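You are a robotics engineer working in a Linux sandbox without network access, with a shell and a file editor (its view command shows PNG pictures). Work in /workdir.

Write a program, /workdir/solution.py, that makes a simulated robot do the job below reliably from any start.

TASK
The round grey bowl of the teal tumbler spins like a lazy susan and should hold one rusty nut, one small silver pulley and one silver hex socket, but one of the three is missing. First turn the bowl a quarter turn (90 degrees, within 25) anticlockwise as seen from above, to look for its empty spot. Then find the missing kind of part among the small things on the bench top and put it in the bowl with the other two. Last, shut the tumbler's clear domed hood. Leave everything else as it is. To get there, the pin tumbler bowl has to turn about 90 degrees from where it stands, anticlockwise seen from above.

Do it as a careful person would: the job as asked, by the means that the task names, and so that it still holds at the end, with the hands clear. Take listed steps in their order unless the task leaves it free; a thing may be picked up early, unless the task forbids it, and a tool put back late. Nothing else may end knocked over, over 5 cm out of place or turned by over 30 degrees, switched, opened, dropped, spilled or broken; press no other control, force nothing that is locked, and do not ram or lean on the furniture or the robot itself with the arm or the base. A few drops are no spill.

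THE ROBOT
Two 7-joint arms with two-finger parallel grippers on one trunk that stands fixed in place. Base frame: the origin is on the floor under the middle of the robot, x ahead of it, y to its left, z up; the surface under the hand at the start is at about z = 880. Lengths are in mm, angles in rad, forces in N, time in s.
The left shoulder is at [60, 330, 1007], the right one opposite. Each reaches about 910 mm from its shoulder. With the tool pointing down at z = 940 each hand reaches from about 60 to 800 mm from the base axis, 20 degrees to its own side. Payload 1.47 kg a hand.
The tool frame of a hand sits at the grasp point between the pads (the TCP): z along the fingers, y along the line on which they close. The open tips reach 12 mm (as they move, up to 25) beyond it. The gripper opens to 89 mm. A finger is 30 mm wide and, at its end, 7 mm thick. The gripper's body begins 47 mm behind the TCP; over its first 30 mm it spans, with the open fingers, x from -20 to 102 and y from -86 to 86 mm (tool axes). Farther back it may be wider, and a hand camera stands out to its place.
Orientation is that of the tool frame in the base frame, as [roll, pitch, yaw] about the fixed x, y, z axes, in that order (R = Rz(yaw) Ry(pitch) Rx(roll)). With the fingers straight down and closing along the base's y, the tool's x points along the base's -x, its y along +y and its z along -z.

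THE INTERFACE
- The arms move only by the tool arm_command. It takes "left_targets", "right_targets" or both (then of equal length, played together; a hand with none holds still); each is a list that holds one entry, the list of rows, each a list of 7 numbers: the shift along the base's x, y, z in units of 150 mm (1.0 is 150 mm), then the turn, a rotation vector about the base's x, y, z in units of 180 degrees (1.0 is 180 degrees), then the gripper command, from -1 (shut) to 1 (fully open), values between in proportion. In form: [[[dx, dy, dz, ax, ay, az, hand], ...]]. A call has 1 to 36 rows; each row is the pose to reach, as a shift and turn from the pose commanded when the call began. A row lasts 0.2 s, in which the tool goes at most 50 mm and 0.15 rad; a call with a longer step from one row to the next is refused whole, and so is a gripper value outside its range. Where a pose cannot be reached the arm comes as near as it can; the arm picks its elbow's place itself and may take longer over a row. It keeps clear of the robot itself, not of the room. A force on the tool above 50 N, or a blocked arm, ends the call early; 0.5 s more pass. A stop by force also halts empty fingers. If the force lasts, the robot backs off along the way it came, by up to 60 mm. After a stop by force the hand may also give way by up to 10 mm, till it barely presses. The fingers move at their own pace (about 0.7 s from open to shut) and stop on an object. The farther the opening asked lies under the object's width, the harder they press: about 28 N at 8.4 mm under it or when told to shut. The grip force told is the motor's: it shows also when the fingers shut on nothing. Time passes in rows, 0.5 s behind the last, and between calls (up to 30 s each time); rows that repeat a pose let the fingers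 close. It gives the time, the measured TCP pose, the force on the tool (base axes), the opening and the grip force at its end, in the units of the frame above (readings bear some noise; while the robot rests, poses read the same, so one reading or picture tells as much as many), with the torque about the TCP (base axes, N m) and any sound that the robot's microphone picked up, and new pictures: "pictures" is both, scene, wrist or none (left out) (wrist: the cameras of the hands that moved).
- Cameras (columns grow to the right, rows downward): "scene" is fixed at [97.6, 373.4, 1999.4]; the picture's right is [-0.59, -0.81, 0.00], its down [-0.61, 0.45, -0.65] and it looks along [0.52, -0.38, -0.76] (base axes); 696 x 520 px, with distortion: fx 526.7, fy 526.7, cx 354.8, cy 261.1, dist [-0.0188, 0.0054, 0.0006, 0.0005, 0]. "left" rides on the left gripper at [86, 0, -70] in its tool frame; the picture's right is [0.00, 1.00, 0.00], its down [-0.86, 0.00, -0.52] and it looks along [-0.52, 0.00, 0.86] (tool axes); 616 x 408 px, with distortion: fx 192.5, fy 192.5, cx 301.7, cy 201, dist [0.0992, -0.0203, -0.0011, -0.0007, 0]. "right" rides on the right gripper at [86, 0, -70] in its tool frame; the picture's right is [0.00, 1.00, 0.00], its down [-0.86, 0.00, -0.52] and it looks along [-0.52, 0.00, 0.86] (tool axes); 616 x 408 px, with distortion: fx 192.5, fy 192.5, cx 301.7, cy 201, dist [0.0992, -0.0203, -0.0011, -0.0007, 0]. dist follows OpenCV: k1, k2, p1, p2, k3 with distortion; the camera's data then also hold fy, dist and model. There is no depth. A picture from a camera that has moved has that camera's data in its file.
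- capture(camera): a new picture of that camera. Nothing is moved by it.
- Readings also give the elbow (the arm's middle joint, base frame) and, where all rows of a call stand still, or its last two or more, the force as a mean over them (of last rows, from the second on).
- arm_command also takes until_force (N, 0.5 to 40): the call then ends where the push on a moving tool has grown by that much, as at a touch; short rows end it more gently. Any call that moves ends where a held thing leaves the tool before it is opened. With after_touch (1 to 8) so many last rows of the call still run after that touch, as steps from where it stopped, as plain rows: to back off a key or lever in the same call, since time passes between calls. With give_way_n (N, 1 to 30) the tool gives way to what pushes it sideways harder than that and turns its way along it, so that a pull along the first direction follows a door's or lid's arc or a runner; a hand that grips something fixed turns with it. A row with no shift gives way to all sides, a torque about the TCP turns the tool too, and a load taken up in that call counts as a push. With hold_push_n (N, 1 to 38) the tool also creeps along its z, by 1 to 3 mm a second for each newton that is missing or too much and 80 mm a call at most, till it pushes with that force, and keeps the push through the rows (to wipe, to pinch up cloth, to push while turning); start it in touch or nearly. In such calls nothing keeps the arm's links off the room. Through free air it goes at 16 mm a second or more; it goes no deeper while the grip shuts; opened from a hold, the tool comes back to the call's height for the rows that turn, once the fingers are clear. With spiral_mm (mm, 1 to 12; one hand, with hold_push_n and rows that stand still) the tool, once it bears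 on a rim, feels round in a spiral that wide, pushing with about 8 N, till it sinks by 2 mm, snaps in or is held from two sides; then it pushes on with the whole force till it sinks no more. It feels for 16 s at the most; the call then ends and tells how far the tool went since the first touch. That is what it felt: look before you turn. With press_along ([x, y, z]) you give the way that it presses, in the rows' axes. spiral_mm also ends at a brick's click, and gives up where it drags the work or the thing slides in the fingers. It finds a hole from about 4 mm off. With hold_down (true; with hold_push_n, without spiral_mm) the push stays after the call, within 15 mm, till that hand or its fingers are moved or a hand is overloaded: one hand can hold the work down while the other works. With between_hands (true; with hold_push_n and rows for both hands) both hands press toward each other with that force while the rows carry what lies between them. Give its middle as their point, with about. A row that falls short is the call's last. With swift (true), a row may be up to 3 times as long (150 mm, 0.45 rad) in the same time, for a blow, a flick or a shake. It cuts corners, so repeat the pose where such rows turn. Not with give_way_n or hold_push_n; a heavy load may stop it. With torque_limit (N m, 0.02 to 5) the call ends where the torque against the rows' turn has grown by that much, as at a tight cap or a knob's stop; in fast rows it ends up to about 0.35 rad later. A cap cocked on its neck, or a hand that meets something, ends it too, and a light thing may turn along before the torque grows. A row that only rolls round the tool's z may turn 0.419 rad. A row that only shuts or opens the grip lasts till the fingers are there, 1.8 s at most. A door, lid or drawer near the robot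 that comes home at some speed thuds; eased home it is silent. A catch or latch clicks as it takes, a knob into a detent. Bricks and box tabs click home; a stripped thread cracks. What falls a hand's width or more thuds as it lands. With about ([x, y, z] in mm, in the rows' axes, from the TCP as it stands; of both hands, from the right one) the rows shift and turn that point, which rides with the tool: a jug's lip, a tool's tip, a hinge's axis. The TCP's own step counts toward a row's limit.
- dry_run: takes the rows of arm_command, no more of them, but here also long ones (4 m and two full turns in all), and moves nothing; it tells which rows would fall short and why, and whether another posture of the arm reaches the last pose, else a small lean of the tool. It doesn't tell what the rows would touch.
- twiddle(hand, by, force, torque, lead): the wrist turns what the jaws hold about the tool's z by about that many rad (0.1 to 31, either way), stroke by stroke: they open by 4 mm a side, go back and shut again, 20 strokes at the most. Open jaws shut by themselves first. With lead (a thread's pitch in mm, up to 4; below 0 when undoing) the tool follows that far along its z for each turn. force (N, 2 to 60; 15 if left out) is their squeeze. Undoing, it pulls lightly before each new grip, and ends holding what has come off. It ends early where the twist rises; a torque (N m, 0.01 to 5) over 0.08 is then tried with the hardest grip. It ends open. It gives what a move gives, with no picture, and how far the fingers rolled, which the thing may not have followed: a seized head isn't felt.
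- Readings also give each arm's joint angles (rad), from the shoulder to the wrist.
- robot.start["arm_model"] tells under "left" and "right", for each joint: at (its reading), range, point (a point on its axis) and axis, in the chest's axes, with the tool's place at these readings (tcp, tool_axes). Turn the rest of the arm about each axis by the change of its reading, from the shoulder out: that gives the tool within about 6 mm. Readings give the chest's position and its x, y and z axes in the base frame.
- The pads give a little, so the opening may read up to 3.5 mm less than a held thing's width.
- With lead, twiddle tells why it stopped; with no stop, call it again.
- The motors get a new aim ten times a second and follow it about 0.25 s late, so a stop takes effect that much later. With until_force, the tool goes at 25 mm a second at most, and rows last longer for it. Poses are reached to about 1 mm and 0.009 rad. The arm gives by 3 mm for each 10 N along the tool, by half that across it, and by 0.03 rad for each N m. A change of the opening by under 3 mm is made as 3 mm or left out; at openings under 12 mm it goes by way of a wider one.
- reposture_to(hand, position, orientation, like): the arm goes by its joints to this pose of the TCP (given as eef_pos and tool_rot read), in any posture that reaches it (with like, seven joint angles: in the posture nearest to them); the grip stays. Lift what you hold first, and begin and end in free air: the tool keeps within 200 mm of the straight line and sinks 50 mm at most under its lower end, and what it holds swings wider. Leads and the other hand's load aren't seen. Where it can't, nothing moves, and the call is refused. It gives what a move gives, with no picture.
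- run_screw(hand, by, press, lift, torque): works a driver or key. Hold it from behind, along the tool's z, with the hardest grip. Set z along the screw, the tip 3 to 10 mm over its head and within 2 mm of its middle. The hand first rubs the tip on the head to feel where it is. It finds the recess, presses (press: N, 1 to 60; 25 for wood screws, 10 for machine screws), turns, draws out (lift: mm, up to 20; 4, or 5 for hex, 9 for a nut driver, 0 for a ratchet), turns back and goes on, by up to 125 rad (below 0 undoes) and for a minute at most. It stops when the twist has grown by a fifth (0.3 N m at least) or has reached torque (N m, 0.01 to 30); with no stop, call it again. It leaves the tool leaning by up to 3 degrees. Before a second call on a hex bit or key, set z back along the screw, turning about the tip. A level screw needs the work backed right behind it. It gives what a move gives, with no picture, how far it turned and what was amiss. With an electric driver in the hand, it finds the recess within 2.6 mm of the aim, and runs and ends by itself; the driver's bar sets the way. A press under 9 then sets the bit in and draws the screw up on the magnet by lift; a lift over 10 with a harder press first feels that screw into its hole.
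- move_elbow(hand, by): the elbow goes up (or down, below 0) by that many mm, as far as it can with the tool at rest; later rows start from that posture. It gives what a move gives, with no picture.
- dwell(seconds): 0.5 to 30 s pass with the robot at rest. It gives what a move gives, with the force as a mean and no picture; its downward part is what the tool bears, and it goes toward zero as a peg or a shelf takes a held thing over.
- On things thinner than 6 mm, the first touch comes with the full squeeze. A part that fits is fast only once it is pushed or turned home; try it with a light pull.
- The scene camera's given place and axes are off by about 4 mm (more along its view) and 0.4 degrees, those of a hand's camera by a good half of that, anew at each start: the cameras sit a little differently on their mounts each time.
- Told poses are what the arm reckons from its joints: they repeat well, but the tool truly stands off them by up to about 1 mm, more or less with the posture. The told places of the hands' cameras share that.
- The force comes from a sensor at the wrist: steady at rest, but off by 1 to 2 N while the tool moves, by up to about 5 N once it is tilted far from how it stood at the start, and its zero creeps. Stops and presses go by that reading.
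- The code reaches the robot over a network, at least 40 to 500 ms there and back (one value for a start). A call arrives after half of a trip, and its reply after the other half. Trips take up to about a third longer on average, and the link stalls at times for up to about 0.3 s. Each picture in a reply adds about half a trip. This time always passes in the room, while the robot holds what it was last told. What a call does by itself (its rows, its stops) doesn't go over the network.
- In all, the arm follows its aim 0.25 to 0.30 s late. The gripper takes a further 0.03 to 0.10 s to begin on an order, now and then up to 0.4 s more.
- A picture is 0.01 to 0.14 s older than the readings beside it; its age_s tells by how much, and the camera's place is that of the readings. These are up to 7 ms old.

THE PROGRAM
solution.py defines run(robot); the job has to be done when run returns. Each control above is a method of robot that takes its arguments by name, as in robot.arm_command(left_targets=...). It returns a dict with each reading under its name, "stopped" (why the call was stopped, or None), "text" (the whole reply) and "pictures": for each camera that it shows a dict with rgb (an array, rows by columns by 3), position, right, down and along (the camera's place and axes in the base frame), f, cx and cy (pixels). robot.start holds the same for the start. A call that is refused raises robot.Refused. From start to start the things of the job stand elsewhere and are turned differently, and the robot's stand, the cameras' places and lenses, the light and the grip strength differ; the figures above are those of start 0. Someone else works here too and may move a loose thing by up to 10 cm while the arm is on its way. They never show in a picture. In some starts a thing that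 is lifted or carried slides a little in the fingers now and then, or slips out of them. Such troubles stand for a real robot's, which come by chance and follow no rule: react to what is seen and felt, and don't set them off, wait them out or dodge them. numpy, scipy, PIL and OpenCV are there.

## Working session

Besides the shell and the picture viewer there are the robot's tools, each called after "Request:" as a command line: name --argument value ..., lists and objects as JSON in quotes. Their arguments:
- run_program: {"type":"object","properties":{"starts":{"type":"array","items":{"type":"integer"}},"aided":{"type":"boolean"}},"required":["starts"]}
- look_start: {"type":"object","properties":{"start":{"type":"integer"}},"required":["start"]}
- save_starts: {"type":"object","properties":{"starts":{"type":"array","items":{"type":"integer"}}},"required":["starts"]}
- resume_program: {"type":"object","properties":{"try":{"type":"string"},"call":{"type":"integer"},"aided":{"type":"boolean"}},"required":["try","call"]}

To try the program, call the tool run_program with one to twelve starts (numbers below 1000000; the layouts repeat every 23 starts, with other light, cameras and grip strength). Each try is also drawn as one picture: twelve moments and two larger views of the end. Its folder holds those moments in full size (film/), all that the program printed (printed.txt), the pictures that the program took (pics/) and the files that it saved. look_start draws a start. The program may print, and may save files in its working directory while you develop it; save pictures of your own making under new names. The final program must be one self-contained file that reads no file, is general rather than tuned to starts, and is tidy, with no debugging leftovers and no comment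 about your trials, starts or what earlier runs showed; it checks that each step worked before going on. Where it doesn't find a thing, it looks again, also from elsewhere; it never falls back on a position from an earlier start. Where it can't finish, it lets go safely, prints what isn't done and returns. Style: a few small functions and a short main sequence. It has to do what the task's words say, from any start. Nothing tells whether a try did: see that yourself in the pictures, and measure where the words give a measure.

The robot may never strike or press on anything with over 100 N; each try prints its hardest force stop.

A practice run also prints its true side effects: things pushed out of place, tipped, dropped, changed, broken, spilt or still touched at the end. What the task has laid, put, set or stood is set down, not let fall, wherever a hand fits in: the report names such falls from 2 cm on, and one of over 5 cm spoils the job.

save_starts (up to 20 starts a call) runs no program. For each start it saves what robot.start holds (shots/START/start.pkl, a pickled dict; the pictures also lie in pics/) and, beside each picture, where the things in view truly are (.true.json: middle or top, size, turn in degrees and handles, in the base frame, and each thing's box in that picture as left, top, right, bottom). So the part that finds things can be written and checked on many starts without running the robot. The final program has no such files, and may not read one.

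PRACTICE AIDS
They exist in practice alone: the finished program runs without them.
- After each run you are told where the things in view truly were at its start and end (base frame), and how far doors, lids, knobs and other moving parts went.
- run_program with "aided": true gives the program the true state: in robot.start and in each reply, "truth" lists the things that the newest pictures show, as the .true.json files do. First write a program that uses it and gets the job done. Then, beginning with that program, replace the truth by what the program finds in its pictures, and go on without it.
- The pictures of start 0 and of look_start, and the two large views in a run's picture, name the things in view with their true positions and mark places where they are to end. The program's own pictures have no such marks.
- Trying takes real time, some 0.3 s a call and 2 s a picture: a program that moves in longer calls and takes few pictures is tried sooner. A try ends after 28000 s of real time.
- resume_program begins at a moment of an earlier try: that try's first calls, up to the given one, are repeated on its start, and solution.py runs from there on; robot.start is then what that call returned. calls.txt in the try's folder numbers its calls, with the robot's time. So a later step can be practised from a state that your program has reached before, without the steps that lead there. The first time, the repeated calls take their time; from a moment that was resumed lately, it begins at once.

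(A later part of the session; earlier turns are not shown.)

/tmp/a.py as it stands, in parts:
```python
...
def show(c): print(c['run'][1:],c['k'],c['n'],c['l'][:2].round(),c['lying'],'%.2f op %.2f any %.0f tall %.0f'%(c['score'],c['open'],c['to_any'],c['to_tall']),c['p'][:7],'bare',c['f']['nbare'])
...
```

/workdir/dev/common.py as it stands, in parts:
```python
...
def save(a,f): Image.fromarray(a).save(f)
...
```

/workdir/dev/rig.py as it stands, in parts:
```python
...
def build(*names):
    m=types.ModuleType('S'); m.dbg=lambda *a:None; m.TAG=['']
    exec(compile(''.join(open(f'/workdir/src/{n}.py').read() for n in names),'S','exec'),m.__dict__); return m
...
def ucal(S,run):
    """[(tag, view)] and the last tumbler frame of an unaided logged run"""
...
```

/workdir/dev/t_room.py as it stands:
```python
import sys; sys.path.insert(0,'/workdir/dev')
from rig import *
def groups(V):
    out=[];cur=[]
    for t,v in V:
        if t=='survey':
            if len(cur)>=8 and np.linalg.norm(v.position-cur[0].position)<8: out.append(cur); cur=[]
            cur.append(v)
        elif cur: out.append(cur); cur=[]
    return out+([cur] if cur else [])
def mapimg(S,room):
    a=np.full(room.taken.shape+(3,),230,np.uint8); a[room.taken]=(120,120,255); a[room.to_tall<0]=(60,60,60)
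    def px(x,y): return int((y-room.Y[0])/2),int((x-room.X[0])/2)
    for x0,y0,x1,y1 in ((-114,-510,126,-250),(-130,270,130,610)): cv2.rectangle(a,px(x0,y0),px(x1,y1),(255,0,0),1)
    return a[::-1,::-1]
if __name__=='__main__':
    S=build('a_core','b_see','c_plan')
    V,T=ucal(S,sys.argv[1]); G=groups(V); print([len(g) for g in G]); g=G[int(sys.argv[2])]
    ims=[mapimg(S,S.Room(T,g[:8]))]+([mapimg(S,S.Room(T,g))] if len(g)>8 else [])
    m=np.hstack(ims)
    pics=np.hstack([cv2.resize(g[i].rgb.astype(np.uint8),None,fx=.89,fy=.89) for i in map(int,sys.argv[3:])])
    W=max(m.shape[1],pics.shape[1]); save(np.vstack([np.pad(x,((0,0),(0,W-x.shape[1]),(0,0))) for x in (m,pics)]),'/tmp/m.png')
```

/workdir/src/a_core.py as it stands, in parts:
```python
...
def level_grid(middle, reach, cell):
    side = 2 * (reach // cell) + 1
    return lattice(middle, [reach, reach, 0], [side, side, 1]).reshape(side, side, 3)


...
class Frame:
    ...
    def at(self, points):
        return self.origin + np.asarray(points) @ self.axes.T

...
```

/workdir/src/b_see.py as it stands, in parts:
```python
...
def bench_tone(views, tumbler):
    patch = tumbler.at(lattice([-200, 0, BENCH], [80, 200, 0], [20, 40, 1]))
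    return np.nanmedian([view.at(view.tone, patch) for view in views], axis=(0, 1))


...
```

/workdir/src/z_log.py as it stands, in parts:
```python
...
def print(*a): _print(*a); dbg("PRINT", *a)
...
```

```bash
cd /workdir; grep -E "^parts|TRUE|CASE" runs/014_start32/notes.txt | cut -c1-120; cat >> /tmp/a.py <<'E'
print('coupler')
K=[c for c in F if abs(c['l'][0]+110)<15 and abs(c['l'][1]-170)<12]
for c in sorted(K,key=lambda c:-c['score'])[:8]: show(c)
E
python /tmp/a.py | sed -n '/^coupler/,$p'; cat > /tmp/v.py <<'E'
import sys; sys.path.insert(0,'/workdir/dev')
from t_room import *
S=build('a_core','b_see','c_plan')
rows=[]
for run,k in (('014_start32',2),('014_start27',1),('019_start30',3)):
    V,T=ucal(S,run); g=groups(V)[k][:9]; wood=S.bench_tone(g,T)
    G=T.at(S.level_grid([-109,171,880+34],40,1)); ims=[]
    for v in g:
        im=np.nan_to_num(v.at(v.rgb,G)).astype(np.uint8)[::-1,::-1]; ims.append(cv2.resize(im,None,fx=2,fy=2))
    rows.append(np.hstack(ims))
save(np.vstack(rows),'/tmp/m.png')
E
python /tmp/v.py
```

```text
parts 0.94 [-163. -369.] None 0.50 [-93. 258.] 0 0.42 [-133.  327.] 80
TRUE [-164.4 -370.   897. ] None -122.0
parts 0.93 [-211.  -86.] None 0.52 [-93. 258.] 0 0.42 [-132.  328.] 80
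TRUE [-213.1  -87.2  897. ] None -124.0
CASE ((-260, -470), -45, True, None)
parts 0.74 [-267. -463.] 140 0.41 [-108.  170.] None 0.21 [-232.   26.] 100
TRUE [-267.9 -463.6  893. ] None -135.0
parts 0.81 [-211.  -85.] 0 0.53 [-92. 258.] 0 0.40 [-77. 136.] 80
TRUE [-211.1  -87.2  892. ] None -89.0
CASE ((-190, 600), 60, True, None)
parts 0.73 [-210.  -88.] 150 0.50 [-90. 258.] 0 0.41 [-132.  328.] 80
TRUE [-210.1  -87.2  892. ] None -118.0
CASE ((-230, 380), 90, True, -130)
coupler
14_start32 2 14 [-109.  171.] None 0.57 op 1.00 any -5 tall 109 [0.62 0.62 0.46 0.37 0.11 0.11 0.  ] bare 0
14_start32 2 9 [-109.  171.] None 0.56 op 1.00 any -5 tall 109 [0.62 0.61 0.46 0.37 0.11 0.11 0.  ] bare 0
14_start27 2 17 [-108.  170.] None 0.46 op 1.00 any -7 tall 102 [0.69 0.43 0.28 0.22 0.21 0.07 0.04] bare 0
14_start27 1 17 [-108.  171.] None 0.45 op 1.00 any -8 tall 99 [0.68 0.4  0.26 0.21 0.16 0.08 0.04] bare 0
14_start27 1 17 [-108.  171.] None 0.45 op 1.00 any -8 tall 99 [0.68 0.4  0.26 0.21 0.16 0.08 0.04] bare 0
14_start27 2 9 [-108.  170.] None 0.45 op 1.00 any -7 tall 102 [0.69 0.43 0.22 0.07 0.02 0.02 0.01] bare 0
19_start46 0 9 [-109.  170.] None 0.44 op 1.00 any -5 tall 112 [0.68 0.47 0.16 0.01 0.   0.   0.  ] bare 0
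19_start46 1 9 [-109.  170.] None 0.44 op 1.00 any -5 tall 110 [0.68 0.45 0.18 0.   0.   0.   0.  ] bare 0
```

View /tmp/m.png

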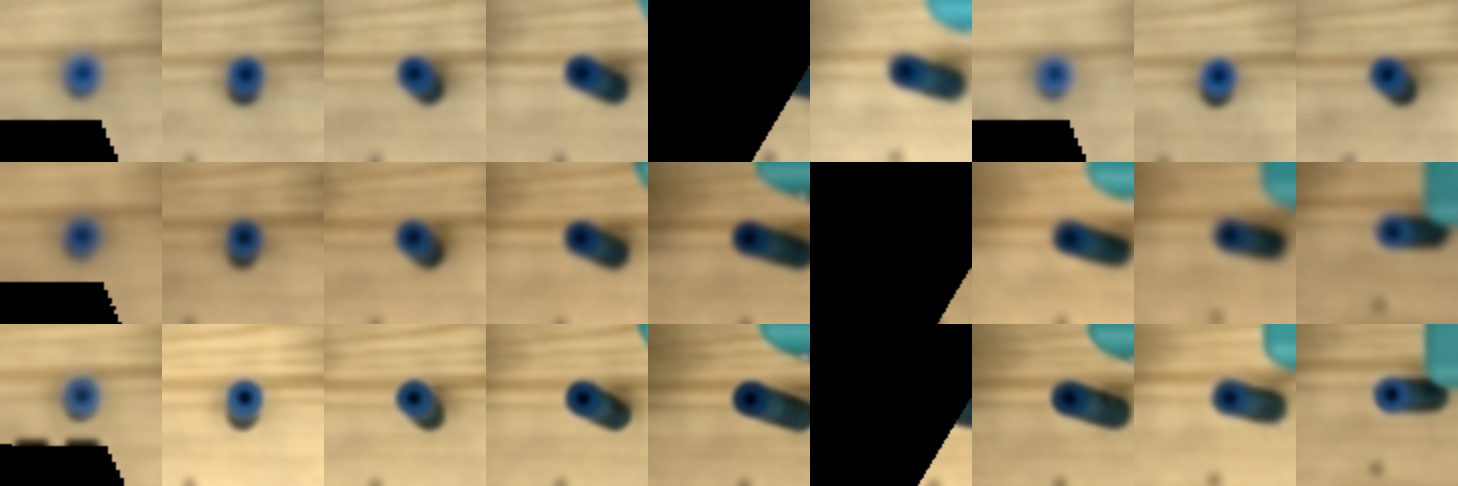

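```bash
cd /workdir && wc -l src/*.py && cat dev/build.sh && cat src/a_core.py
```

```text
  200 src/a_core.py
  256 src/b_see.py
  195 src/c_plan.py
  290 src/d_steps.py
   36 src/z_log.py
  977 total
#!/bin/bash
cd /workdir/src
case $1 in
 log) cat a_core.py b_see.py c_plan.py d_steps.py z_log.py;;
 final) cat a_core.py b_see.py c_plan.py d_steps.py | grep -v -E '^\s*(dbg\(|TAG\[0\] =)';;
esac > ../solution.py
python -m py_compile ../solution.py
"""Turn the tumbler's bowl a quarter turn, add the part that it lacks and shut its hood.

The left hand does the work, guided by its own camera. Lengths are in mm, angles in degrees.
"""
from collections import namedtuple
from contextlib import contextmanager, suppress
from itertools import product

import cv2
import numpy as np
from scipy import ndimage
from scipy.spatial.transform import Rotation

BENCH = 880.0
UP = np.array([0.0, 0.0, 1.0])
OPEN = 89.0
WRIST_REACH = 645  # from the shoulder
LOOKOUT = np.array([330, 130, BENCH + 350])  # in front of the chest, high over the bench's edge
EASY_POSTURE = [0.3, -0.8, 0.6, 2.3, -1.25, 1.0, 1.45]  # rad, far from the joints' limits

# The tumbler's build, in its own frame: z along the bowl's axis, x towards its back.
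BASE = np.array([[-104, -110, BENCH], [116, 110, BENCH + 90]])
BACK = np.array([[103, -110, BENCH], [116, 110, BENCH + 221]])
DIAL = np.array([[-126, -78, BENCH], [-104, -46, BENCH + 60]])
BUTTON = np.array([[-115, 46, BENCH], [-104, 74, BENCH + 40]])
FLOOR_RADIUS, FLOOR = 67.0, BENCH + 96
RIM_RADIUS, RIM = 82.5, BENCH + 160
HINGE = np.array([107, 0, BENCH + 223])
HANDLE = np.array([-220, 0, -117])  # the middle of the shut hood's handle, from the hinge
HANDLE_WIDTH = 70
HOOD_OPEN = 110
UPRIGHT = 10  # the most that the hand can lean inside the bowl

# Places for the hand in that frame: x, y, height over the bench, heading and tilt.
HOME = (-200, 0, 220, 0, 45)
PERCH = (-260, 0, 440, 0, 75)
BOWL_VIEWS = [(-200, 0, 300, 0, 60), (-120, 0, 230, 0, 45)]
NEAR_VIEWS = [(-200, 185, 320, 0, 45), (-260, 185, 250, 0, 30), (-260, 60, 250, 0, 30), (-260, -60, 250, 0, 30),
              (-260, -180, 250, 0, 30), (-260, -305, 250, -30, 30), (-210, -160, 250, 0, 50),
              (-200, -180, 320, 0, 45), (-120, -180, 320, 0, 45)]
FAR_VIEWS = [(-270, -380, 250, -50, 40), (-270, -460, 250, -60, 55), (-270, -120, 220, 0, 20), (-270, 120, 220, 0, 20),
             (-280, 310, 320, 10, 30), (-280, 440, 320, 25, 30), (-280, 570, 320, 40, 30), (-280, 700, 320, 50, 30)]

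Kind = namedtuple("Kind", "name radius bore height rusty")
KINDS = (Kind("rusty nut", 14.0, 5.0, 16.0, True), Kind("silver pulley", 9.0, 2.5, 16.0, False),
         Kind("hex socket", 12.5, 8.5, 34.0, False))
Part = namedtuple("Part", "kind foot lying score")  # lying: the heading of its axis, None if it stands
Bowl = namedtuple("Bowl", "tumbler parts view")
Plan = namedtuple("Plan", "pos above rot tilt opening margin")


class Failure(Exception):
    """A step did not work."""


class Slip(Failure):
    """A move ended because the held thing left the fingers."""


# ---------------------------------------------------------------- geometry and the arm

def turn(axis, degrees):
    return Rotation.from_euler(axis, degrees, degrees=True)


def unit(vectors):
    return vectors / np.maximum(np.linalg.norm(vectors, axis=-1, keepdims=True), 1e-9)


def lattice(middle, reach, count):
    steps = [np.linspace(-r, r, n) for _, r, n in np.broadcast(middle, reach, count)]
    return middle + np.stack(np.meshgrid(*steps, indexing="ij"), axis=-1).reshape(-1, len(steps))


def choices(*ranges):
    return np.array(list(product(*ranges)), float).T


def level_grid(middle, reach, cell):
    side = 2 * (reach // cell) + 1
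    return lattice(middle, [reach, reach, 0], [side, side, 1]).reshape(side, side, 3)


def climb(score, start, rounds):
    """The best point of ever finer lattices, each given by its reach and its count of points a side."""
    for reach, count in rounds:
        trials = lattice(start, reach, count)
        start = trials[np.argmax(score(trials))]
    return start


def tool_axes(heading, tilt, lean=0):
    """Fingers tipped from straight down by tilt towards heading and by lean to the left; the camera is ahead."""
    return turn("ZXY", np.stack(np.broadcast_arrays(heading, lean, -tilt), axis=-1)) * turn("x", 180)


class Frame:
    """The tumbler's frame."""

    def __init__(self, x, y, yaw):
        self.origin, self.yaw = np.array([x, y, 0.0]), yaw
        self.axes = turn("z", yaw).as_matrix()

    def at(self, points):
        return self.origin + np.asarray(points) @ self.axes.T

    def local(self, points):
        return (points - self.origin) @ self.axes

    def pose(self, place):
        x, y, height, heading, tilt = place
        return self.at([x, y, BENCH + height]), tool_axes(self.yaw + heading, tilt)


class Hand:
    """One arm, commanded by absolute poses: pairs of a position and a rotation."""

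    def __init__(self, robot, side):
        self.robot, self.side, self.reply = robot, side, robot.start
        self.shoulder = np.add(robot.start["chest position"], robot.start["arm_model"][side]["point"][0])
        self.opening, self.camera_shift = OPEN, np.zeros(3)
        self.pos, self.rot = self.measured()

    def read(self, name):
        return np.array(self.reply[f"{self.side}_{name}"], float)

    def measured(self):
        return self.read("eef_pos"), Rotation.from_euler("xyz", self.read("tool_rot"))

    def targets(self, poses):
        rows = [[*(pos - self.pos) / 150, *(rot * self.rot.inv()).as_rotvec() / np.pi, 2 * self.opening / OPEN - 1]
                for pos, rot in poses]
        return {f"{self.side}_targets": [rows]}

    def steps(self, poses, step):
        rows, (start, start_rot) = [], (self.pos, self.rot)
        for pos, rot in poses:
            swing = (rot * start_rot.inv()).as_rotvec()
            count = 1 + int(max(np.linalg.norm(pos - start) / step, np.linalg.norm(swing) / 0.13))
            rows += [(start + (pos - start) * t, Rotation.from_rotvec(swing * t) * start_rot)
                     for t in np.arange(1, count + 1) / count]
            start, start_rot = pos, rot
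        return rows

    def move(self, *poses, step=40, **guard):
        """Go through the poses. A guarded move tells whether it got to its end, or else stopped at a touch."""
        rows = self.steps(poses, step)
        for first in range(0, len(rows), 36):
            batch = rows[first:first + 36]
            self.reply = self.robot.arm_command(**self.targets(batch), **guard)
            stop = self.reply["stopped"]
            if stop:
                self.pos, self.rot = self.measured()
                if guard and "force" in stop:
                    return False
                raise Slip("the part slipped out") if "left the tool" in stop else Failure(stop)
            self.pos, self.rot = batch[-1]
        if guard and np.linalg.norm(self.read("eef_pos") - self.pos) > 10:
            raise Failure("the arm fell short of its aim")
        return True

    def feel_way(self, *poses, force=10):
        """Go slowly through poses that should be free; at a touch, come back the same way and give up."""
        way = [(self.pos, self.rot), *self.steps(poses, 8)]
        if not self.move(*way[1:], until_force=force):
            passed = np.argmin([np.linalg.norm(pos - self.pos) for pos, _ in way])
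            self.move(*way[:max(passed, 1)][::-1])
            raise Failure("the hand met something on its way")

    def raised(self, height):
        return self.pos + height * UP, self.rot

    def backed(self, distance):
        return self.pos + self.rot.apply([0, 0, -distance]), self.rot

    def grip(self, opening):
        self.opening = min(opening, OPEN)
        self.move((self.pos, self.rot))
        return float(self.read("grip_width"))

    def holds(self):
        return self.read("grip_width") > self.opening + 2

    def reaches(self, pose):
        return "fall short" not in self.robot.dry_run(**self.targets([pose]))["text"]

    def unwind(self, pose):
        """Go to a pose in free air and take up an easy posture there."""
        self.move(pose)
        with suppress(self.robot.Refused):
            self.reply = self.robot.reposture_to(hand=self.side, position=list(self.pos), like=EASY_POSTURE,
                                                 orientation=list(self.rot.as_euler("xyz")))

    def look_from(self, pose):
        """Go to a pose in free air, bring the elbow back up there and take a picture at rest."""
        self.move(pose)
        if self.read("elbow")[2] < self.shoulder[2] + 250:
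            self.robot.move_elbow(hand=self.side, by=150)
        self.reply = self.robot.dwell(seconds=0.5)
        return View(self.robot.capture(camera=self.side)["pictures"][self.side], self)
```

```bash
cd /workdir && cat src/b_see.py
```

```text
# ---------------------------------------------------------------- seeing the tumbler

def sample(image, pixels):
    count = pixels.size // 2
    rows = np.resize(pixels, (count // 2048 + 1, 2048, 2)).astype(np.float32)
    values = cv2.remap(image, rows, None, cv2.INTER_LINEAR, borderValue=[np.nan] * 4)
    return values.reshape(-1, *image.shape[2:])[:count].reshape(pixels.shape[:-1] + image.shape[2:])


class View:
    """A picture from the hand's camera, in which points of the room can be looked up."""

    def __init__(self, picture, hand):
        self.axes = np.array([picture[axis] for axis in ("right", "down", "along")])
        self.position = picture["position"] + hand.camera_shift @ self.axes
        self.focus, self.middle = np.array([picture["f"], picture["fy"]]), np.array([picture["cx"], picture["cy"]])
        self.distortion, self.tool = picture["dist"], hand.measured()
        self.rgb = cv2.GaussianBlur(picture["rgb"].astype(np.float32), (0, 0), 0.6)
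        self.log = np.log(self.rgb + 12)
        red, green, blue = np.moveaxis(np.log(self.rgb + 6), -1, 0)
        self.tone = np.dstack([red - green, green - blue, green])  # redness, yellowness, brightness
        self.hidden = self.hand_outline(hand.read("grip_width") / 2)

    def pixels(self, points):
        x, y, z = np.moveaxis((points - self.position) @ self.axes.T, -1, 0)
        x, y = np.clip([x, y] / np.maximum(z, 1e-3), -1.8, 1.8)
        k1, k2, p1, p2, k3 = self.distortion
        r2 = x * x + y * y
        gain = 1 + r2 * (k1 + r2 * (k2 + r2 * k3)) + 2 * (p1 * y + p2 * x)
        return np.stack([x * gain + p2 * r2, y * gain + p1 * r2], axis=-1) * self.focus + self.middle

    def on_hand(self, points):
        return self.tool[0] + self.tool[1].apply(points)

    def hand_outline(self, pad):
        """The pixels that the fingers and the gripper may cover."""
        covered = np.zeros(self.rgb.shape[:2], np.uint8)
        tip = np.interp(pad, [22, 45], [26, 14])
        finger = [(pad - 1, tip), (pad + 8, tip), (pad + 15, -5), (55 + pad * 0.8, -45), (90, -65),
                  (0, -65), (0, -42), (pad - 1, -35)]
        for side, x in product((1, -1), (-16, 0, 16)):
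            outline = self.pixels(self.on_hand([(x, side * y, z) for y, z in finger]))
            cv2.fillPoly(covered, [outline.round().astype(np.int32)], 1)
        return covered > 0

    def at(self, image, points):
        """The image's values at the points; NaN where they are outside it or hidden by the hand."""
        image = image.astype(np.float32)
        image[self.hidden] = np.nan
        return sample(image, self.pixels(points))

    def contrast(self, lines):
        """How clear an edge the picture has along lines, which are rows of points."""
        pixels = self.pixels(lines)
        across = unit(np.gradient(pixels, axis=-2))[..., ::-1] * [1, -1]
        step = np.linalg.norm(sample(self.rgb, pixels + across) - sample(self.rgb, pixels - across), axis=-1)
        return np.sqrt(np.nan_to_num(step)).mean(axis=-1)


def camera_error(views):
    """How far the camera sits off its told place, from the edges of the open fingers in the views."""
    edges = [((16.5, 47, 12), (16.5, 51.5, 12)), ((16.5, 52.5, 10.5), (16.5, 52.5, 1)),
             ((9, 44.5, 11.5), (-8, 44.5, 11.5)), ((-12, 44.5, 7.5), (-12, 44.5, -16.5))]
    lines = [np.linspace(*edge, 8) * [1, side, 1] for edge in edges for side in (1, -1)]

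    def score(shifts):
        return sum(view.contrast(view.on_hand(line) - (shifts @ view.axes)[:, None])
                   for view in views for line in lines)

    return climb(score, np.zeros(3), [(12, 25), (1, 9)])


def placed(points, frames):
    """Points of the tumbler in each of the frames, which are rows of x, y and yaw."""
    return points @ turn("z", frames[:, 2:]).as_matrix().transpose(0, 2, 1) + frames[:, None] * [1, 1, 0]


def spot_tumbler(view):
    """The tumbler's rough frame, from the outline of its teal body; None if it is not in view."""
    red, green, blue = np.moveaxis(view.rgb, -1, 0)
    teal = (np.minimum(green, blue) > 1.4 * red + 10) & (blue < 1.3 * green)
    back = lattice([103, 0, RIM + 20], [0, 100, 30], [1, 2, 3])
    body = np.vstack([back, lattice([-97, 0, BASE[1, 2]], [0, 90, 0], [1, 7, 1])])
    around = np.vstack([back * [1, 1.2, 1], lattice([-120, 0, BENCH], [0, 95, 0], [1, 4, 1]),
                        lattice([-90, 0, BENCH], [0, 150, 0], [1, 2, 1])])
    frames = lattice(LOOKOUT * [1, 1, 0] + [370, 0, 0], [350, 500, 30], [89, 126, 5])
    inside, outside = (np.nan_to_num(view.at(teal, placed(points, frames))).mean(axis=1) for points in (body, around))
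    best = np.argmax(inside - outside)
    return Frame(*frames[best]) if inside[best] - outside[best] > 0.7 else None


def fit_tumbler(views, rough):
    """The frame near a rough one in which the edges of the bowl and the body fit the views best."""
    around = turn("z", np.arange(0, 360, 7.5)[:, None])
    edges = [around.apply([RIM_RADIUS, 0, RIM]), around.apply([FLOOR_RADIUS, 0, FLOOR])]
    edges += [np.linspace((104, y, BENCH + 130), (104, y, BENCH + 215), 12) for y in (-109, 109)]
    edges += [np.linspace((-95, y, BENCH + 88), (-50, y, BENCH + 88), 12) for y in (-105, 105)]

    def score(frames):
        return sum(view.contrast(placed(edge, frames)) * len(edge) for view in views for edge in edges)

    rounds = [([24, 24, 12], [25, 25, 13]), (2, 9), (0.5, 7)]
    return Frame(*climb(score, np.array([*rough.origin[:2], rough.yaw]), rounds))


def bowl_turn(first, bowl):
    """How far the bowl has turned anticlockwise, from the places of its two parts."""
    places = [[complex(*each.tumbler.local(each.parts[kind].foot)[:2]) * each.parts[kind].score
               for kind in contents(first)] for each in (first, bowl)]
    return np.degrees(np.angle(np.vdot(*places)))


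def contents(bowl):
    """The two kinds that show most clearly in the bowl."""
    return sorted(bowl.parts, key=lambda kind: bowl.parts[kind].score)[1:]


def has_gained(before, bowl):
    """Whether the bowl's floor shows a patch of a part's size that it did not show before."""
    floor = level_grid([0, 0, FLOOR + 10], 62, 2)
    inside = np.hypot(floor[..., 0], floor[..., 1]) < 62
    old = before.view.at(before.view.log, before.tumbler.at(floor[inside]))

    def change(frames):
        step = np.nan_to_num(bowl.view.at(bowl.view.log, placed(floor[inside], frames)) - old)
        return np.linalg.norm(step - np.median(step, axis=1, keepdims=True), axis=-1)

    start = np.array([*bowl.tumbler.origin[:2], bowl.tumbler.yaw])
    aligned = climb(lambda frames: -change(frames).mean(axis=1), start, [([2, 2, 9], 7), ([0.5, 0.5, 1.5], 5)])
    patches = np.zeros(inside.shape)
    patches[inside] = change(aligned[None])[0]
    dbg("gain", 100 * ndimage.uniform_filter(patches, 11).max())
    return ndimage.uniform_filter(patches, 11).max() > 0.3


def handle_edges(view, tumbler, angles, shift):
    """How clearly all four sides of the hood's handle show at each of the angles; NaN out of view."""
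    section = lattice(HANDLE + [0, shift, 0], [10.5, 0, 3], [2, 1, 2])
    corners = tumbler.at(HINGE + section @ turn("y", angles[:, None]).as_matrix().transpose(0, 2, 1))
    rows, each = view.pixels(corners)[..., 1], np.arange(len(angles))
    top, bottom = corners[each, rows.argmin(axis=1)], corners[each, rows.argmax(axis=1)]
    half = tumbler.axes[:, 1] * HANDLE_WIDTH / 2
    outline = [top - half, top + half, bottom + half, bottom - half]
    sides = [view.contrast(np.linspace(outline[i - 1], outline[i], 10, axis=1)[:, 1:-1]) for i in range(4)]
    return np.where(np.min(sides, axis=0) > 0, np.prod(sides, axis=0) ** 0.25, np.nan)


def hood_angle(views, tumbler):
    """The hood's angle, from where its black handle stands on its arc; None if that is not seen."""
    angles = np.arange(-1, HOOD_OPEN + 1.1, 0.5)
    scores = [[handle_edges(view, tumbler, angles, shift) for view in views] for shift in np.linspace(-4.5, 4.5, 7)]
    score = np.ma.masked_invalid(scores).mean(axis=1).filled(0).max(axis=0)
    dbg("hood", angles[np.argmax(score)], score.max(), score[abs(angles - angles[np.argmax(score)]) > 8].max())
    return np.clip(angles[np.argmax(score)], 0, HOOD_OPEN) if score.max() > 6 else None


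# ---------------------------------------------------------------- seeing the small parts

def bench_tone(views, tumbler):
    patch = tumbler.at(lattice([-200, 0, BENCH], [80, 200, 0], [20, 40, 1]))
    return np.nanmedian([view.at(view.tone, patch) for view in views], axis=(0, 1))


def oddness(tone):
    """From 0 for the colours of the bench, lit or shaded, to 1 for any other; tone is told from the bench's."""
    redder, yellower, brighter = np.moveaxis(tone, -1, 0)
    shade = np.maximum(-brighter, 0)
    off = [abs(redder - 0.06 * shade - 0.01) / (0.12 + 0.06 * shade), shade - yellower / 0.15, (shade - 0.4) / 0.8]
    return np.nan_to_num(np.clip((np.max(off, axis=0) - 0.4) / 0.6, 0, 1), nan=1)


def finish(tone, kind):
    """Where the colour suits the kind: rusty, or else neither rusty nor blue."""
    redder, yellower, _ = np.moveaxis(tone, -1, 0)
    rust = (redder > 0.18) & (redder < 0.8) & (yellower > 0.03)
    return rust if kind.rusty else ~rust & ((redder > -0.35) | (yellower > -0.3))


def offsets(cell):
    """The cells of a kernel as complex numbers, in mm from its middle."""
    return level_grid([0, 0, 0], 28, cell) @ [1, 1j, 0]


def within(distance, limit):
    return np.clip(0.5 + (limit - distance) / 2, 0, 1)


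def match(field, kernel):
    """The field's weighted mean under the kernel, everywhere; complex values count as directions."""
    parts = (np.real, np.imag) if np.iscomplexobj(kernel) else (np.real,)
    return sum(cv2.filter2D(np.float32(part(field)), -1, part(kernel) / abs(kernel).sum()) for part in parts)


def slopes(view, points):
    """Which way the picture brightens on a grid of points, and how its edges lie there (as doubled angles)."""
    image = view.at(view.log, points)
    slope = np.nan_to_num(np.gradient(image, axis=0) + 1j * np.gradient(image, axis=1))
    grey, power, faint = slope.mean(axis=-1), (abs(slope) ** 2).mean(axis=-1), 0.035
    return grey / np.hypot(abs(grey), faint), (slope ** 2).mean(axis=-1) / (power + faint ** 2)


def standing(view, wood, kind, feet):
    """How much each point of a 1 mm grid looks like the foot of an upright part: a ring round a dark bore."""
    tops, z = feet + kind.height * UP, offsets(1)
    (rising, edges), outward = slopes(view, tops), np.exp(1j * np.angle(z))
    bore = match(rising, within(abs(abs(z) - kind.bore), 1.3) * outward)
    rim = match(edges, within(abs(abs(z) - kind.radius + 1), 1.3) * outward ** 2)
    colour = match(finish(view.at(view.tone, tops) - wood, kind), within(abs(z), kind.radius - 2))
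    return np.prod(np.clip([bore, 0.1 + 1.3 * rim, 1.5 * colour], 0, 1), axis=0)


def lying(view, wood, kind, feet, headings):
    """The same for a part on its side, for each heading: a patch that is not wood, streaked lengthways."""
    tops, scores = feet + 1.6 * kind.radius * UP, []
    edges, tone = slopes(view, tops)[1], view.at(view.tone, tops) - wood
    odd, suits = oddness(tone), finish(tone, kind)
    for axis in np.exp(1j * np.radians(headings)):
        z = offsets(1) / axis
        along, across = abs(z.real) - kind.height / 2, abs(z.imag) - kind.radius
        top = within(along, -2) * within(across, -0.45 * kind.radius)
        around = (1 - within(along, 4) * within(across, 3)) * within(abs(z), 27)
        streaks = match(edges, -within(along, -5) * within(across, -3) * axis ** 2)
        patch = match(odd, top) - match(odd, around)
        scores.append(np.sqrt(np.prod(np.clip([streaks, patch, 2 * match(suits, top) - 0.5], 0, 1), axis=0)))
    return scores


def agreed(scores):
    """The mean of the three best views, since others may be blocked."""
    return np.sort(scores, axis=0)[-3:].mean(axis=0)


def locate(views, wood, kind, middle, reach, headings=()):
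    """The likeliest place of such a part within reach of middle: upright, or lying along one of the headings."""
    feet = level_grid(middle, reach + 28, 1)
    score = agreed([[standing(view, wood, kind, feet), *lying(view, wood, kind, feet, headings)] for view in views])
    score *= np.linalg.norm(feet - middle, axis=-1) <= reach
    pose, i, j = np.unravel_index(np.argmax(score), score.shape)
    return Part(kind, feet[i, j], [None, *headings][pose], score.max())


def likeliest_part(views, room, kind):
    """Among the small things that rise from the open bench, the one most like the kind; None if there are none."""
    z, level = abs(offsets(room.CELL)), room.grid + 0.75 * kind.height * UP
    odd = [oddness(view.at(view.tone, level) - room.wood) for view in views]
    score = agreed([match(each, within(z, 8)) - match(each, within(abs(z - 24), 3)) for each in odd])
    score *= room.openness(room.grid, kind) > 0
    peaks = (score == ndimage.maximum_filter(score, 15)) & (score > 0.2)
    spots = room.grid[peaks][np.argsort(-score[peaks])][:10]
    sights = [(spot, [view for view in views if room.shows(view, spot)]) for spot in spots]
    parts = [locate(clear, room.wood, kind, spot, 16, range(0, 180, 10)) for spot, clear in sights if len(clear) > 2]
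    parts = [part._replace(score=part.score * room.openness(part.foot[None], kind)[0]) for part in parts]
    dbg("parts", *[f"{p.score:.2f} {room.tumbler.local(p.foot)[:2].round()} {p.lying}" for p in sorted(parts, key=lambda p: -p.score)[:3]])
    return max(parts, key=lambda part: part.score, default=None)
```

```bash
cd /workdir && cat src/c_plan.py
```

```text
# ---------------------------------------------------------------- room for the hand

def box_distance(points, box):
    outside = np.maximum(box[0] - points, points - box[1])
    return np.linalg.norm(np.maximum(outside, 0), axis=-1) + np.minimum(outside.max(axis=-1), 0)


def tumbler_distance(points):
    """How far points in the tumbler's frame are from it, with its hood open."""
    x, y, z = np.moveaxis(points, -1, 0)
    wall = np.interp(z, [FLOOR, RIM], [FLOOR_RADIUS, RIM_RADIUS - 3]) + 1.5
    bowl = np.hypot(np.hypot(x, y) - wall, np.maximum(z - RIM, 0)) - 2
    x, y, z = np.moveaxis((points - HINGE) @ turn("y", HOOD_OPEN).as_matrix(), -1, 0)
    shell = np.hypot(np.minimum(x + 102, 0), y) - 108
    hood = np.linalg.norm([shell, np.maximum(abs(z + 66) - 66, 0), np.maximum(x, 0)], axis=0) - 2
    return np.min([bowl, hood] + [box_distance(points, box) for box in (BASE, BACK, DIAL, BUTTON)], axis=0)


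def bare_wood(view, wood):
    """The pixels that show the bench top: plain wood, and shaded wood that joins it."""
    redder, yellower, brighter = np.moveaxis(view.tone - wood, -1, 0)
    shade = np.maximum(-brighter, 0)
    plain = (abs(redder) < 0.05) & (abs(yellower - 0.03) < 0.08) & (shade < 0.3)
    shaded = (abs(redder - 0.02 - 0.06 * shade) < 0.07 + 0.06 * shade) & (yellower > 0.1 * shade - 0.08) & (shade < 1.2)
    shaded = ndimage.binary_opening(shaded & ~view.hidden, np.ones((3, 3)))
    return ndimage.binary_propagation(ndimage.binary_opening(plain & shaded, np.ones((7, 7))), mask=shaded)


class Room:
    """A map of the bench. Wherever its bare top cannot be seen something stands, and what is wide is also tall."""

    X, Y, CELL = (-420, 260), (-760, 900), 2
    LOW, TALL, HANDLES = BENCH + 30, BENCH + 300, BENCH + 210

    def __init__(self, tumbler, views, earlier=None):
        x, y = np.meshgrid(np.arange(*self.X, self.CELL), np.arange(*self.Y, self.CELL), indexing="ij")
        plan = np.dstack([x, y, np.full(x.shape, BENCH)])
        self.tumbler, self.grid, self.wood = tumbler, tumbler.at(plan), bench_tone(views, tumbler)
        bare = [bare_wood(view, self.wood) for view in views]
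        seen = [sum(view.at(mask, self.grid + height * UP) > 0.5 for view, mask in zip(views, bare)) >= 2
                for height in (0, 25)]
        self.edge = x[np.argmax(seen[0].sum(axis=1) > 100), 0]
        taken = ~(seen[0] & seen[1]) & (x > self.edge + 30) & (box_distance(plan, BASE) > 18)
        if earlier:  # more views must not clear the machines' row, as steel doors mirror the wood
            taken |= earlier.taken & (x > BASE[0, 0] - 30)
        self.taken = ndimage.binary_opening(taken, np.ones((3, 3)))
        tall = ndimage.grey_opening(ndimage.grey_closing(self.taken, 19), 25)  # closed, as mirrors show wood too
        self.to_tall, self.to_any = self.away_from(tall), self.away_from(self.taken)

    def away_from(self, cells):
        return (ndimage.distance_transform_edt(~cells) - ndimage.distance_transform_edt(cells)) * self.CELL

    def read(self, field, local):
        cells = (local[..., :2] - [self.X[0], self.Y[0]]) / self.CELL
        return ndimage.map_coordinates(field, np.moveaxis(cells, -1, 0), order=1, mode="nearest")

    def openness(self, feet, kind):
        """0 where such a part cannot rest, 1 on the open bench; less beside a machine, whose knobs may mimic it."""
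        local = self.tumbler.local(feet)
        outside = (box_distance(local, BASE) > 0.7 * kind.radius) & (box_distance(local, DIAL) > 0)
        apart = np.interp(self.read(self.to_tall, local) / kind.radius, [0.4, 0.5, 2], [0, 0.75, 1])
        return apart * (outside & (local[..., 0] > self.edge))

    def shows(self, view, spot):
        """Whether the view has a clear line of sight to the spot, past the tall things."""
        line = self.tumbler.local(np.linspace(spot, view.position, 30))
        return self.read(self.to_tall, line[line[:, 2] < self.HANDLES]).min() > -12

    def forget(self, part):
        """Take a part off the map, so that the hand may come close to it."""
        others = self.taken & (np.linalg.norm(self.grid - part.foot, axis=-1) > part.kind.height * 0.75)
        self.to_any = self.away_from(others)

    def open_spot(self):
        """A place near the tumbler with free bench all round it."""
        local = self.tumbler.local(self.grid)
        free = np.min([self.to_any, box_distance(local, BASE), local[..., 0] - self.edge], axis=0)
        return self.grid.reshape(-1, 3)[np.argmax(free - 0.15 * abs(local[..., 1]))]

    def distance(self, points):
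        """How far points are from anything. High up, handles may stand out from the machines' fronts."""
        local = self.tumbler.local(points)
        z = local[..., 2]
        tall, handles, low = (self.read(self.to_tall, local), self.read(self.to_tall, local + [35, 0, 0]),
                              self.read(self.to_any, local))
        tall = np.minimum(tall, np.maximum(handles, self.HANDLES - z))
        over = [np.where(z > top, np.hypot(np.maximum(away, 0), z - top), away)
                for away, top in ((tall, self.TALL), (low, self.LOW))]
        return np.min([tumbler_distance(local), *over], axis=0)


def hand_balls(opening):
    """The fingers, the gripper and its camera as balls (x, y, z, radius) in the tool's frame."""
    pad, knuckle = opening / 2, 46.5 + 0.4 * opening
    rods = [((-11, pad + 4, 21), (-11, pad + 8, -16), 4), ((11, pad + 4, 21), (11, pad + 8, -16), 4),
            ((0, pad + 7, -22), (0, knuckle, -46), 7.5),
            ((-8, 38, -59), (-21, 31, -145), 12), ((14, 38, -59), (21, 31, -145), 12),
            ((-45, 10, -92), (-45, 10, -110), 14), ((89, 0, -79), (88, 0, -80), 21),
            ((0, 40, -160), (0, 52, -160), 10), ((0, 0, -180), (0, 0, -250), 40)]
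    balls = [(x, side * y, z, radius) for start, end, radius in rods for side in (1, -1)
             for x, y, z in np.linspace(start, end, 2 + int(np.linalg.norm(np.subtract(start, end)) / radius))]
    return np.unique(balls, axis=0)


def clearance(hand, room, pos, rot, opening):
    """For rows of poses, the least distance of the hand and wrist from the room and from the end of their reach."""
    balls, axes = hand_balls(opening), rot.as_matrix().reshape(-1, 3, 3)
    centres = pos[:, None] + balls[:, :3] @ axes.transpose(0, 2, 1)
    along = axes[:, :, 2]
    flange = pos - 247 * along
    across = unit(np.cross(hand.shoulder - flange, along))
    wrist = flange + 76 * np.cross(along, across)
    housing = np.stack([wrist - 50 * across, wrist, wrist + 50 * across], axis=1)
    free = np.minimum((room.distance(centres) - balls[:, 3]).min(axis=1), room.distance(housing).min(axis=1) - 45)
    return np.minimum(free, WRIST_REACH - np.linalg.norm(wrist - hand.shoulder, axis=1))


def route(hand, room, start, goal, rot):
    """Poses from start to goal that bend away from whatever is near."""
    path = [start]
    while np.linalg.norm(goal - path[-1]) > 20:
        ahead = unit(goal - path[-1])
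        ways = unit(lattice(ahead, 1.01, 5))
        ways = ways[ways @ ahead > 0.35]
        free = clearance(hand, room, path[-1] + 12 * ways, rot, hand.opening)
        path.append(path[-1] + 12 * ways[np.argmax(np.minimum(free, 30) + 5 * ways @ ahead)])
    return [(pos, rot) for pos in path[::2] + [goal]]


def span(part, heading):
    """The part's width between jaws of that heading."""
    if part.lying is None:
        return np.full(heading.shape, 2 * part.kind.radius)
    skew = np.radians(heading - part.lying)
    return 2 * part.kind.radius * abs(np.cos(skew)) + part.kind.height * abs(np.sin(skew))


def grip_point(part, foot, heading, tilt, short):
    """Where the TCP is while the pads hold the part on foot, their middle stopping short of it by so much."""
    under_tips = part.kind.height / 4 if part.lying is None else 3
    height = under_tips + 10 * np.cos(np.radians(tilt)) + 15 * np.sin(np.radians(tilt))
    pads = turn("z", heading[:, None]).apply(np.column_stack([-short, 0 * short, height]))
    return foot + pads - tool_axes(heading, tilt).apply([0, 0, 15])


def plan_grasp(hand, room, part, foot, tilts, rise=50, held_width=None):
    """The hand's pose and opening round the part on foot that leave most room, there and on the way up and out."""
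    lift = room.tumbler.axes @ [-20, 0, rise]
    heading, tilt, short = choices(range(-90, 91, 2), tilts, (0, 7))
    pos, rot = grip_point(part, foot, heading, tilt, short), tool_axes(heading, tilt)
    width = span(part, heading) if held_width is None else np.full(len(pos), held_width)
    plans = []
    for opening in np.arange(6, 31, 6) + width.min():
        free = np.min([clearance(hand, room, pos + share * lift, rot, opening) for share in (0, 0.5, 1)], axis=0)
        margin = np.minimum(free, (opening - width) / 2 + 1)
        merit = (np.minimum(margin, 11) + 0.05 * np.minimum(free, 40) + 4 * (tilt <= UPRIGHT) * (margin > 5)
                 - 0.2 * width - 0.6 * short - 0.005 * abs(heading + 20) - 0.01 * tilt)
        i = np.argmax(merit)
        plans.append((merit[i], Plan(pos[i], pos[i] + lift, rot[i], tilt[i], opening, margin[i])))
    dbg("plan", *(lambda p: (np.round(room.tumbler.local(p.pos)), p.rot.as_euler("xyz", degrees=True)[2], p[3:]))(max(plans, key=lambda plan: plan[0])[1]))
    return max(plans, key=lambda plan: plan[0])[1]


def rake_stroke(room, part):
    """The shift that takes the part out in front of the machines, but not to the bench's edge."""
    depth = room.tumbler.local(part.foot)[0]
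    goal = max(min(depth - 30, BASE[0, 0] - 70), room.edge + 50)
    return room.tumbler.axes @ [min(goal - depth, 0), 0, 0]


def plan_rake(hand, room, part):
    """The pose of the shut fingers behind the part that leaves most room, there and all along the stroke."""
    heading, tilt, lean, side = choices(range(-45, 46, 15), range(10, 51, 10), range(-30, 31, 15), range(-14, 15, 7))
    rot = tool_axes(heading, tilt, lean)
    along, tips = rot.apply(UP), abs(rot.as_matrix()) @ [15, 8, 0]
    overhang = np.maximum(-along[:, 0] / along[:, 2], 0) * (part.kind.height if part.lying is None else 20)
    behind = span(part, np.full(len(side), room.tumbler.yaw + 90)) / 2 + tips[:, 0] + overhang + 3
    pos = part.foot + (np.column_stack([behind, side, tips[:, 2] + 4]) - 25 * along) @ room.tumbler.axes.T
    rot, stroke, lift = turn("z", room.tumbler.yaw) * rot, rake_stroke(room, part), (part.kind.height + 5) * UP
    free = np.min([clearance(hand, room, pos + share * stroke + up * lift, rot, 0)
                   for share in np.linspace(0, 1, 6) for up in (0, 1)], axis=0)
    i = np.argmax(np.minimum(free, 7) + 0.05 * free - 0.2 * abs(side) - 0.02 * (abs(lean) + abs(heading) + tilt))
    dbg("rake", np.round(room.tumbler.local(pos[i])), (heading[i], tilt[i], lean[i], side[i], free[i]))
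    return Plan(pos[i], pos[i] + lift, rot[i], tilt[i], 0, free[i])


def empty_spot(bowl, kinds):
    """The place on the near half of the bowl's floor that is farthest from its wall and from those parts."""
    middle = bowl.tumbler.at([0, 0, FLOOR])
    spots = bowl.tumbler.at(lattice([-18, 0, FLOOR], [6, 24, 0], [5, 17, 1]))
    room = [np.linalg.norm(spots - bowl.parts[kind].foot, axis=1) - kind.radius for kind in kinds]
    room.append(FLOOR_RADIUS - 10 - np.linalg.norm(spots - middle, axis=1))
    return spots[np.argmax(np.min(room, axis=0))]
```

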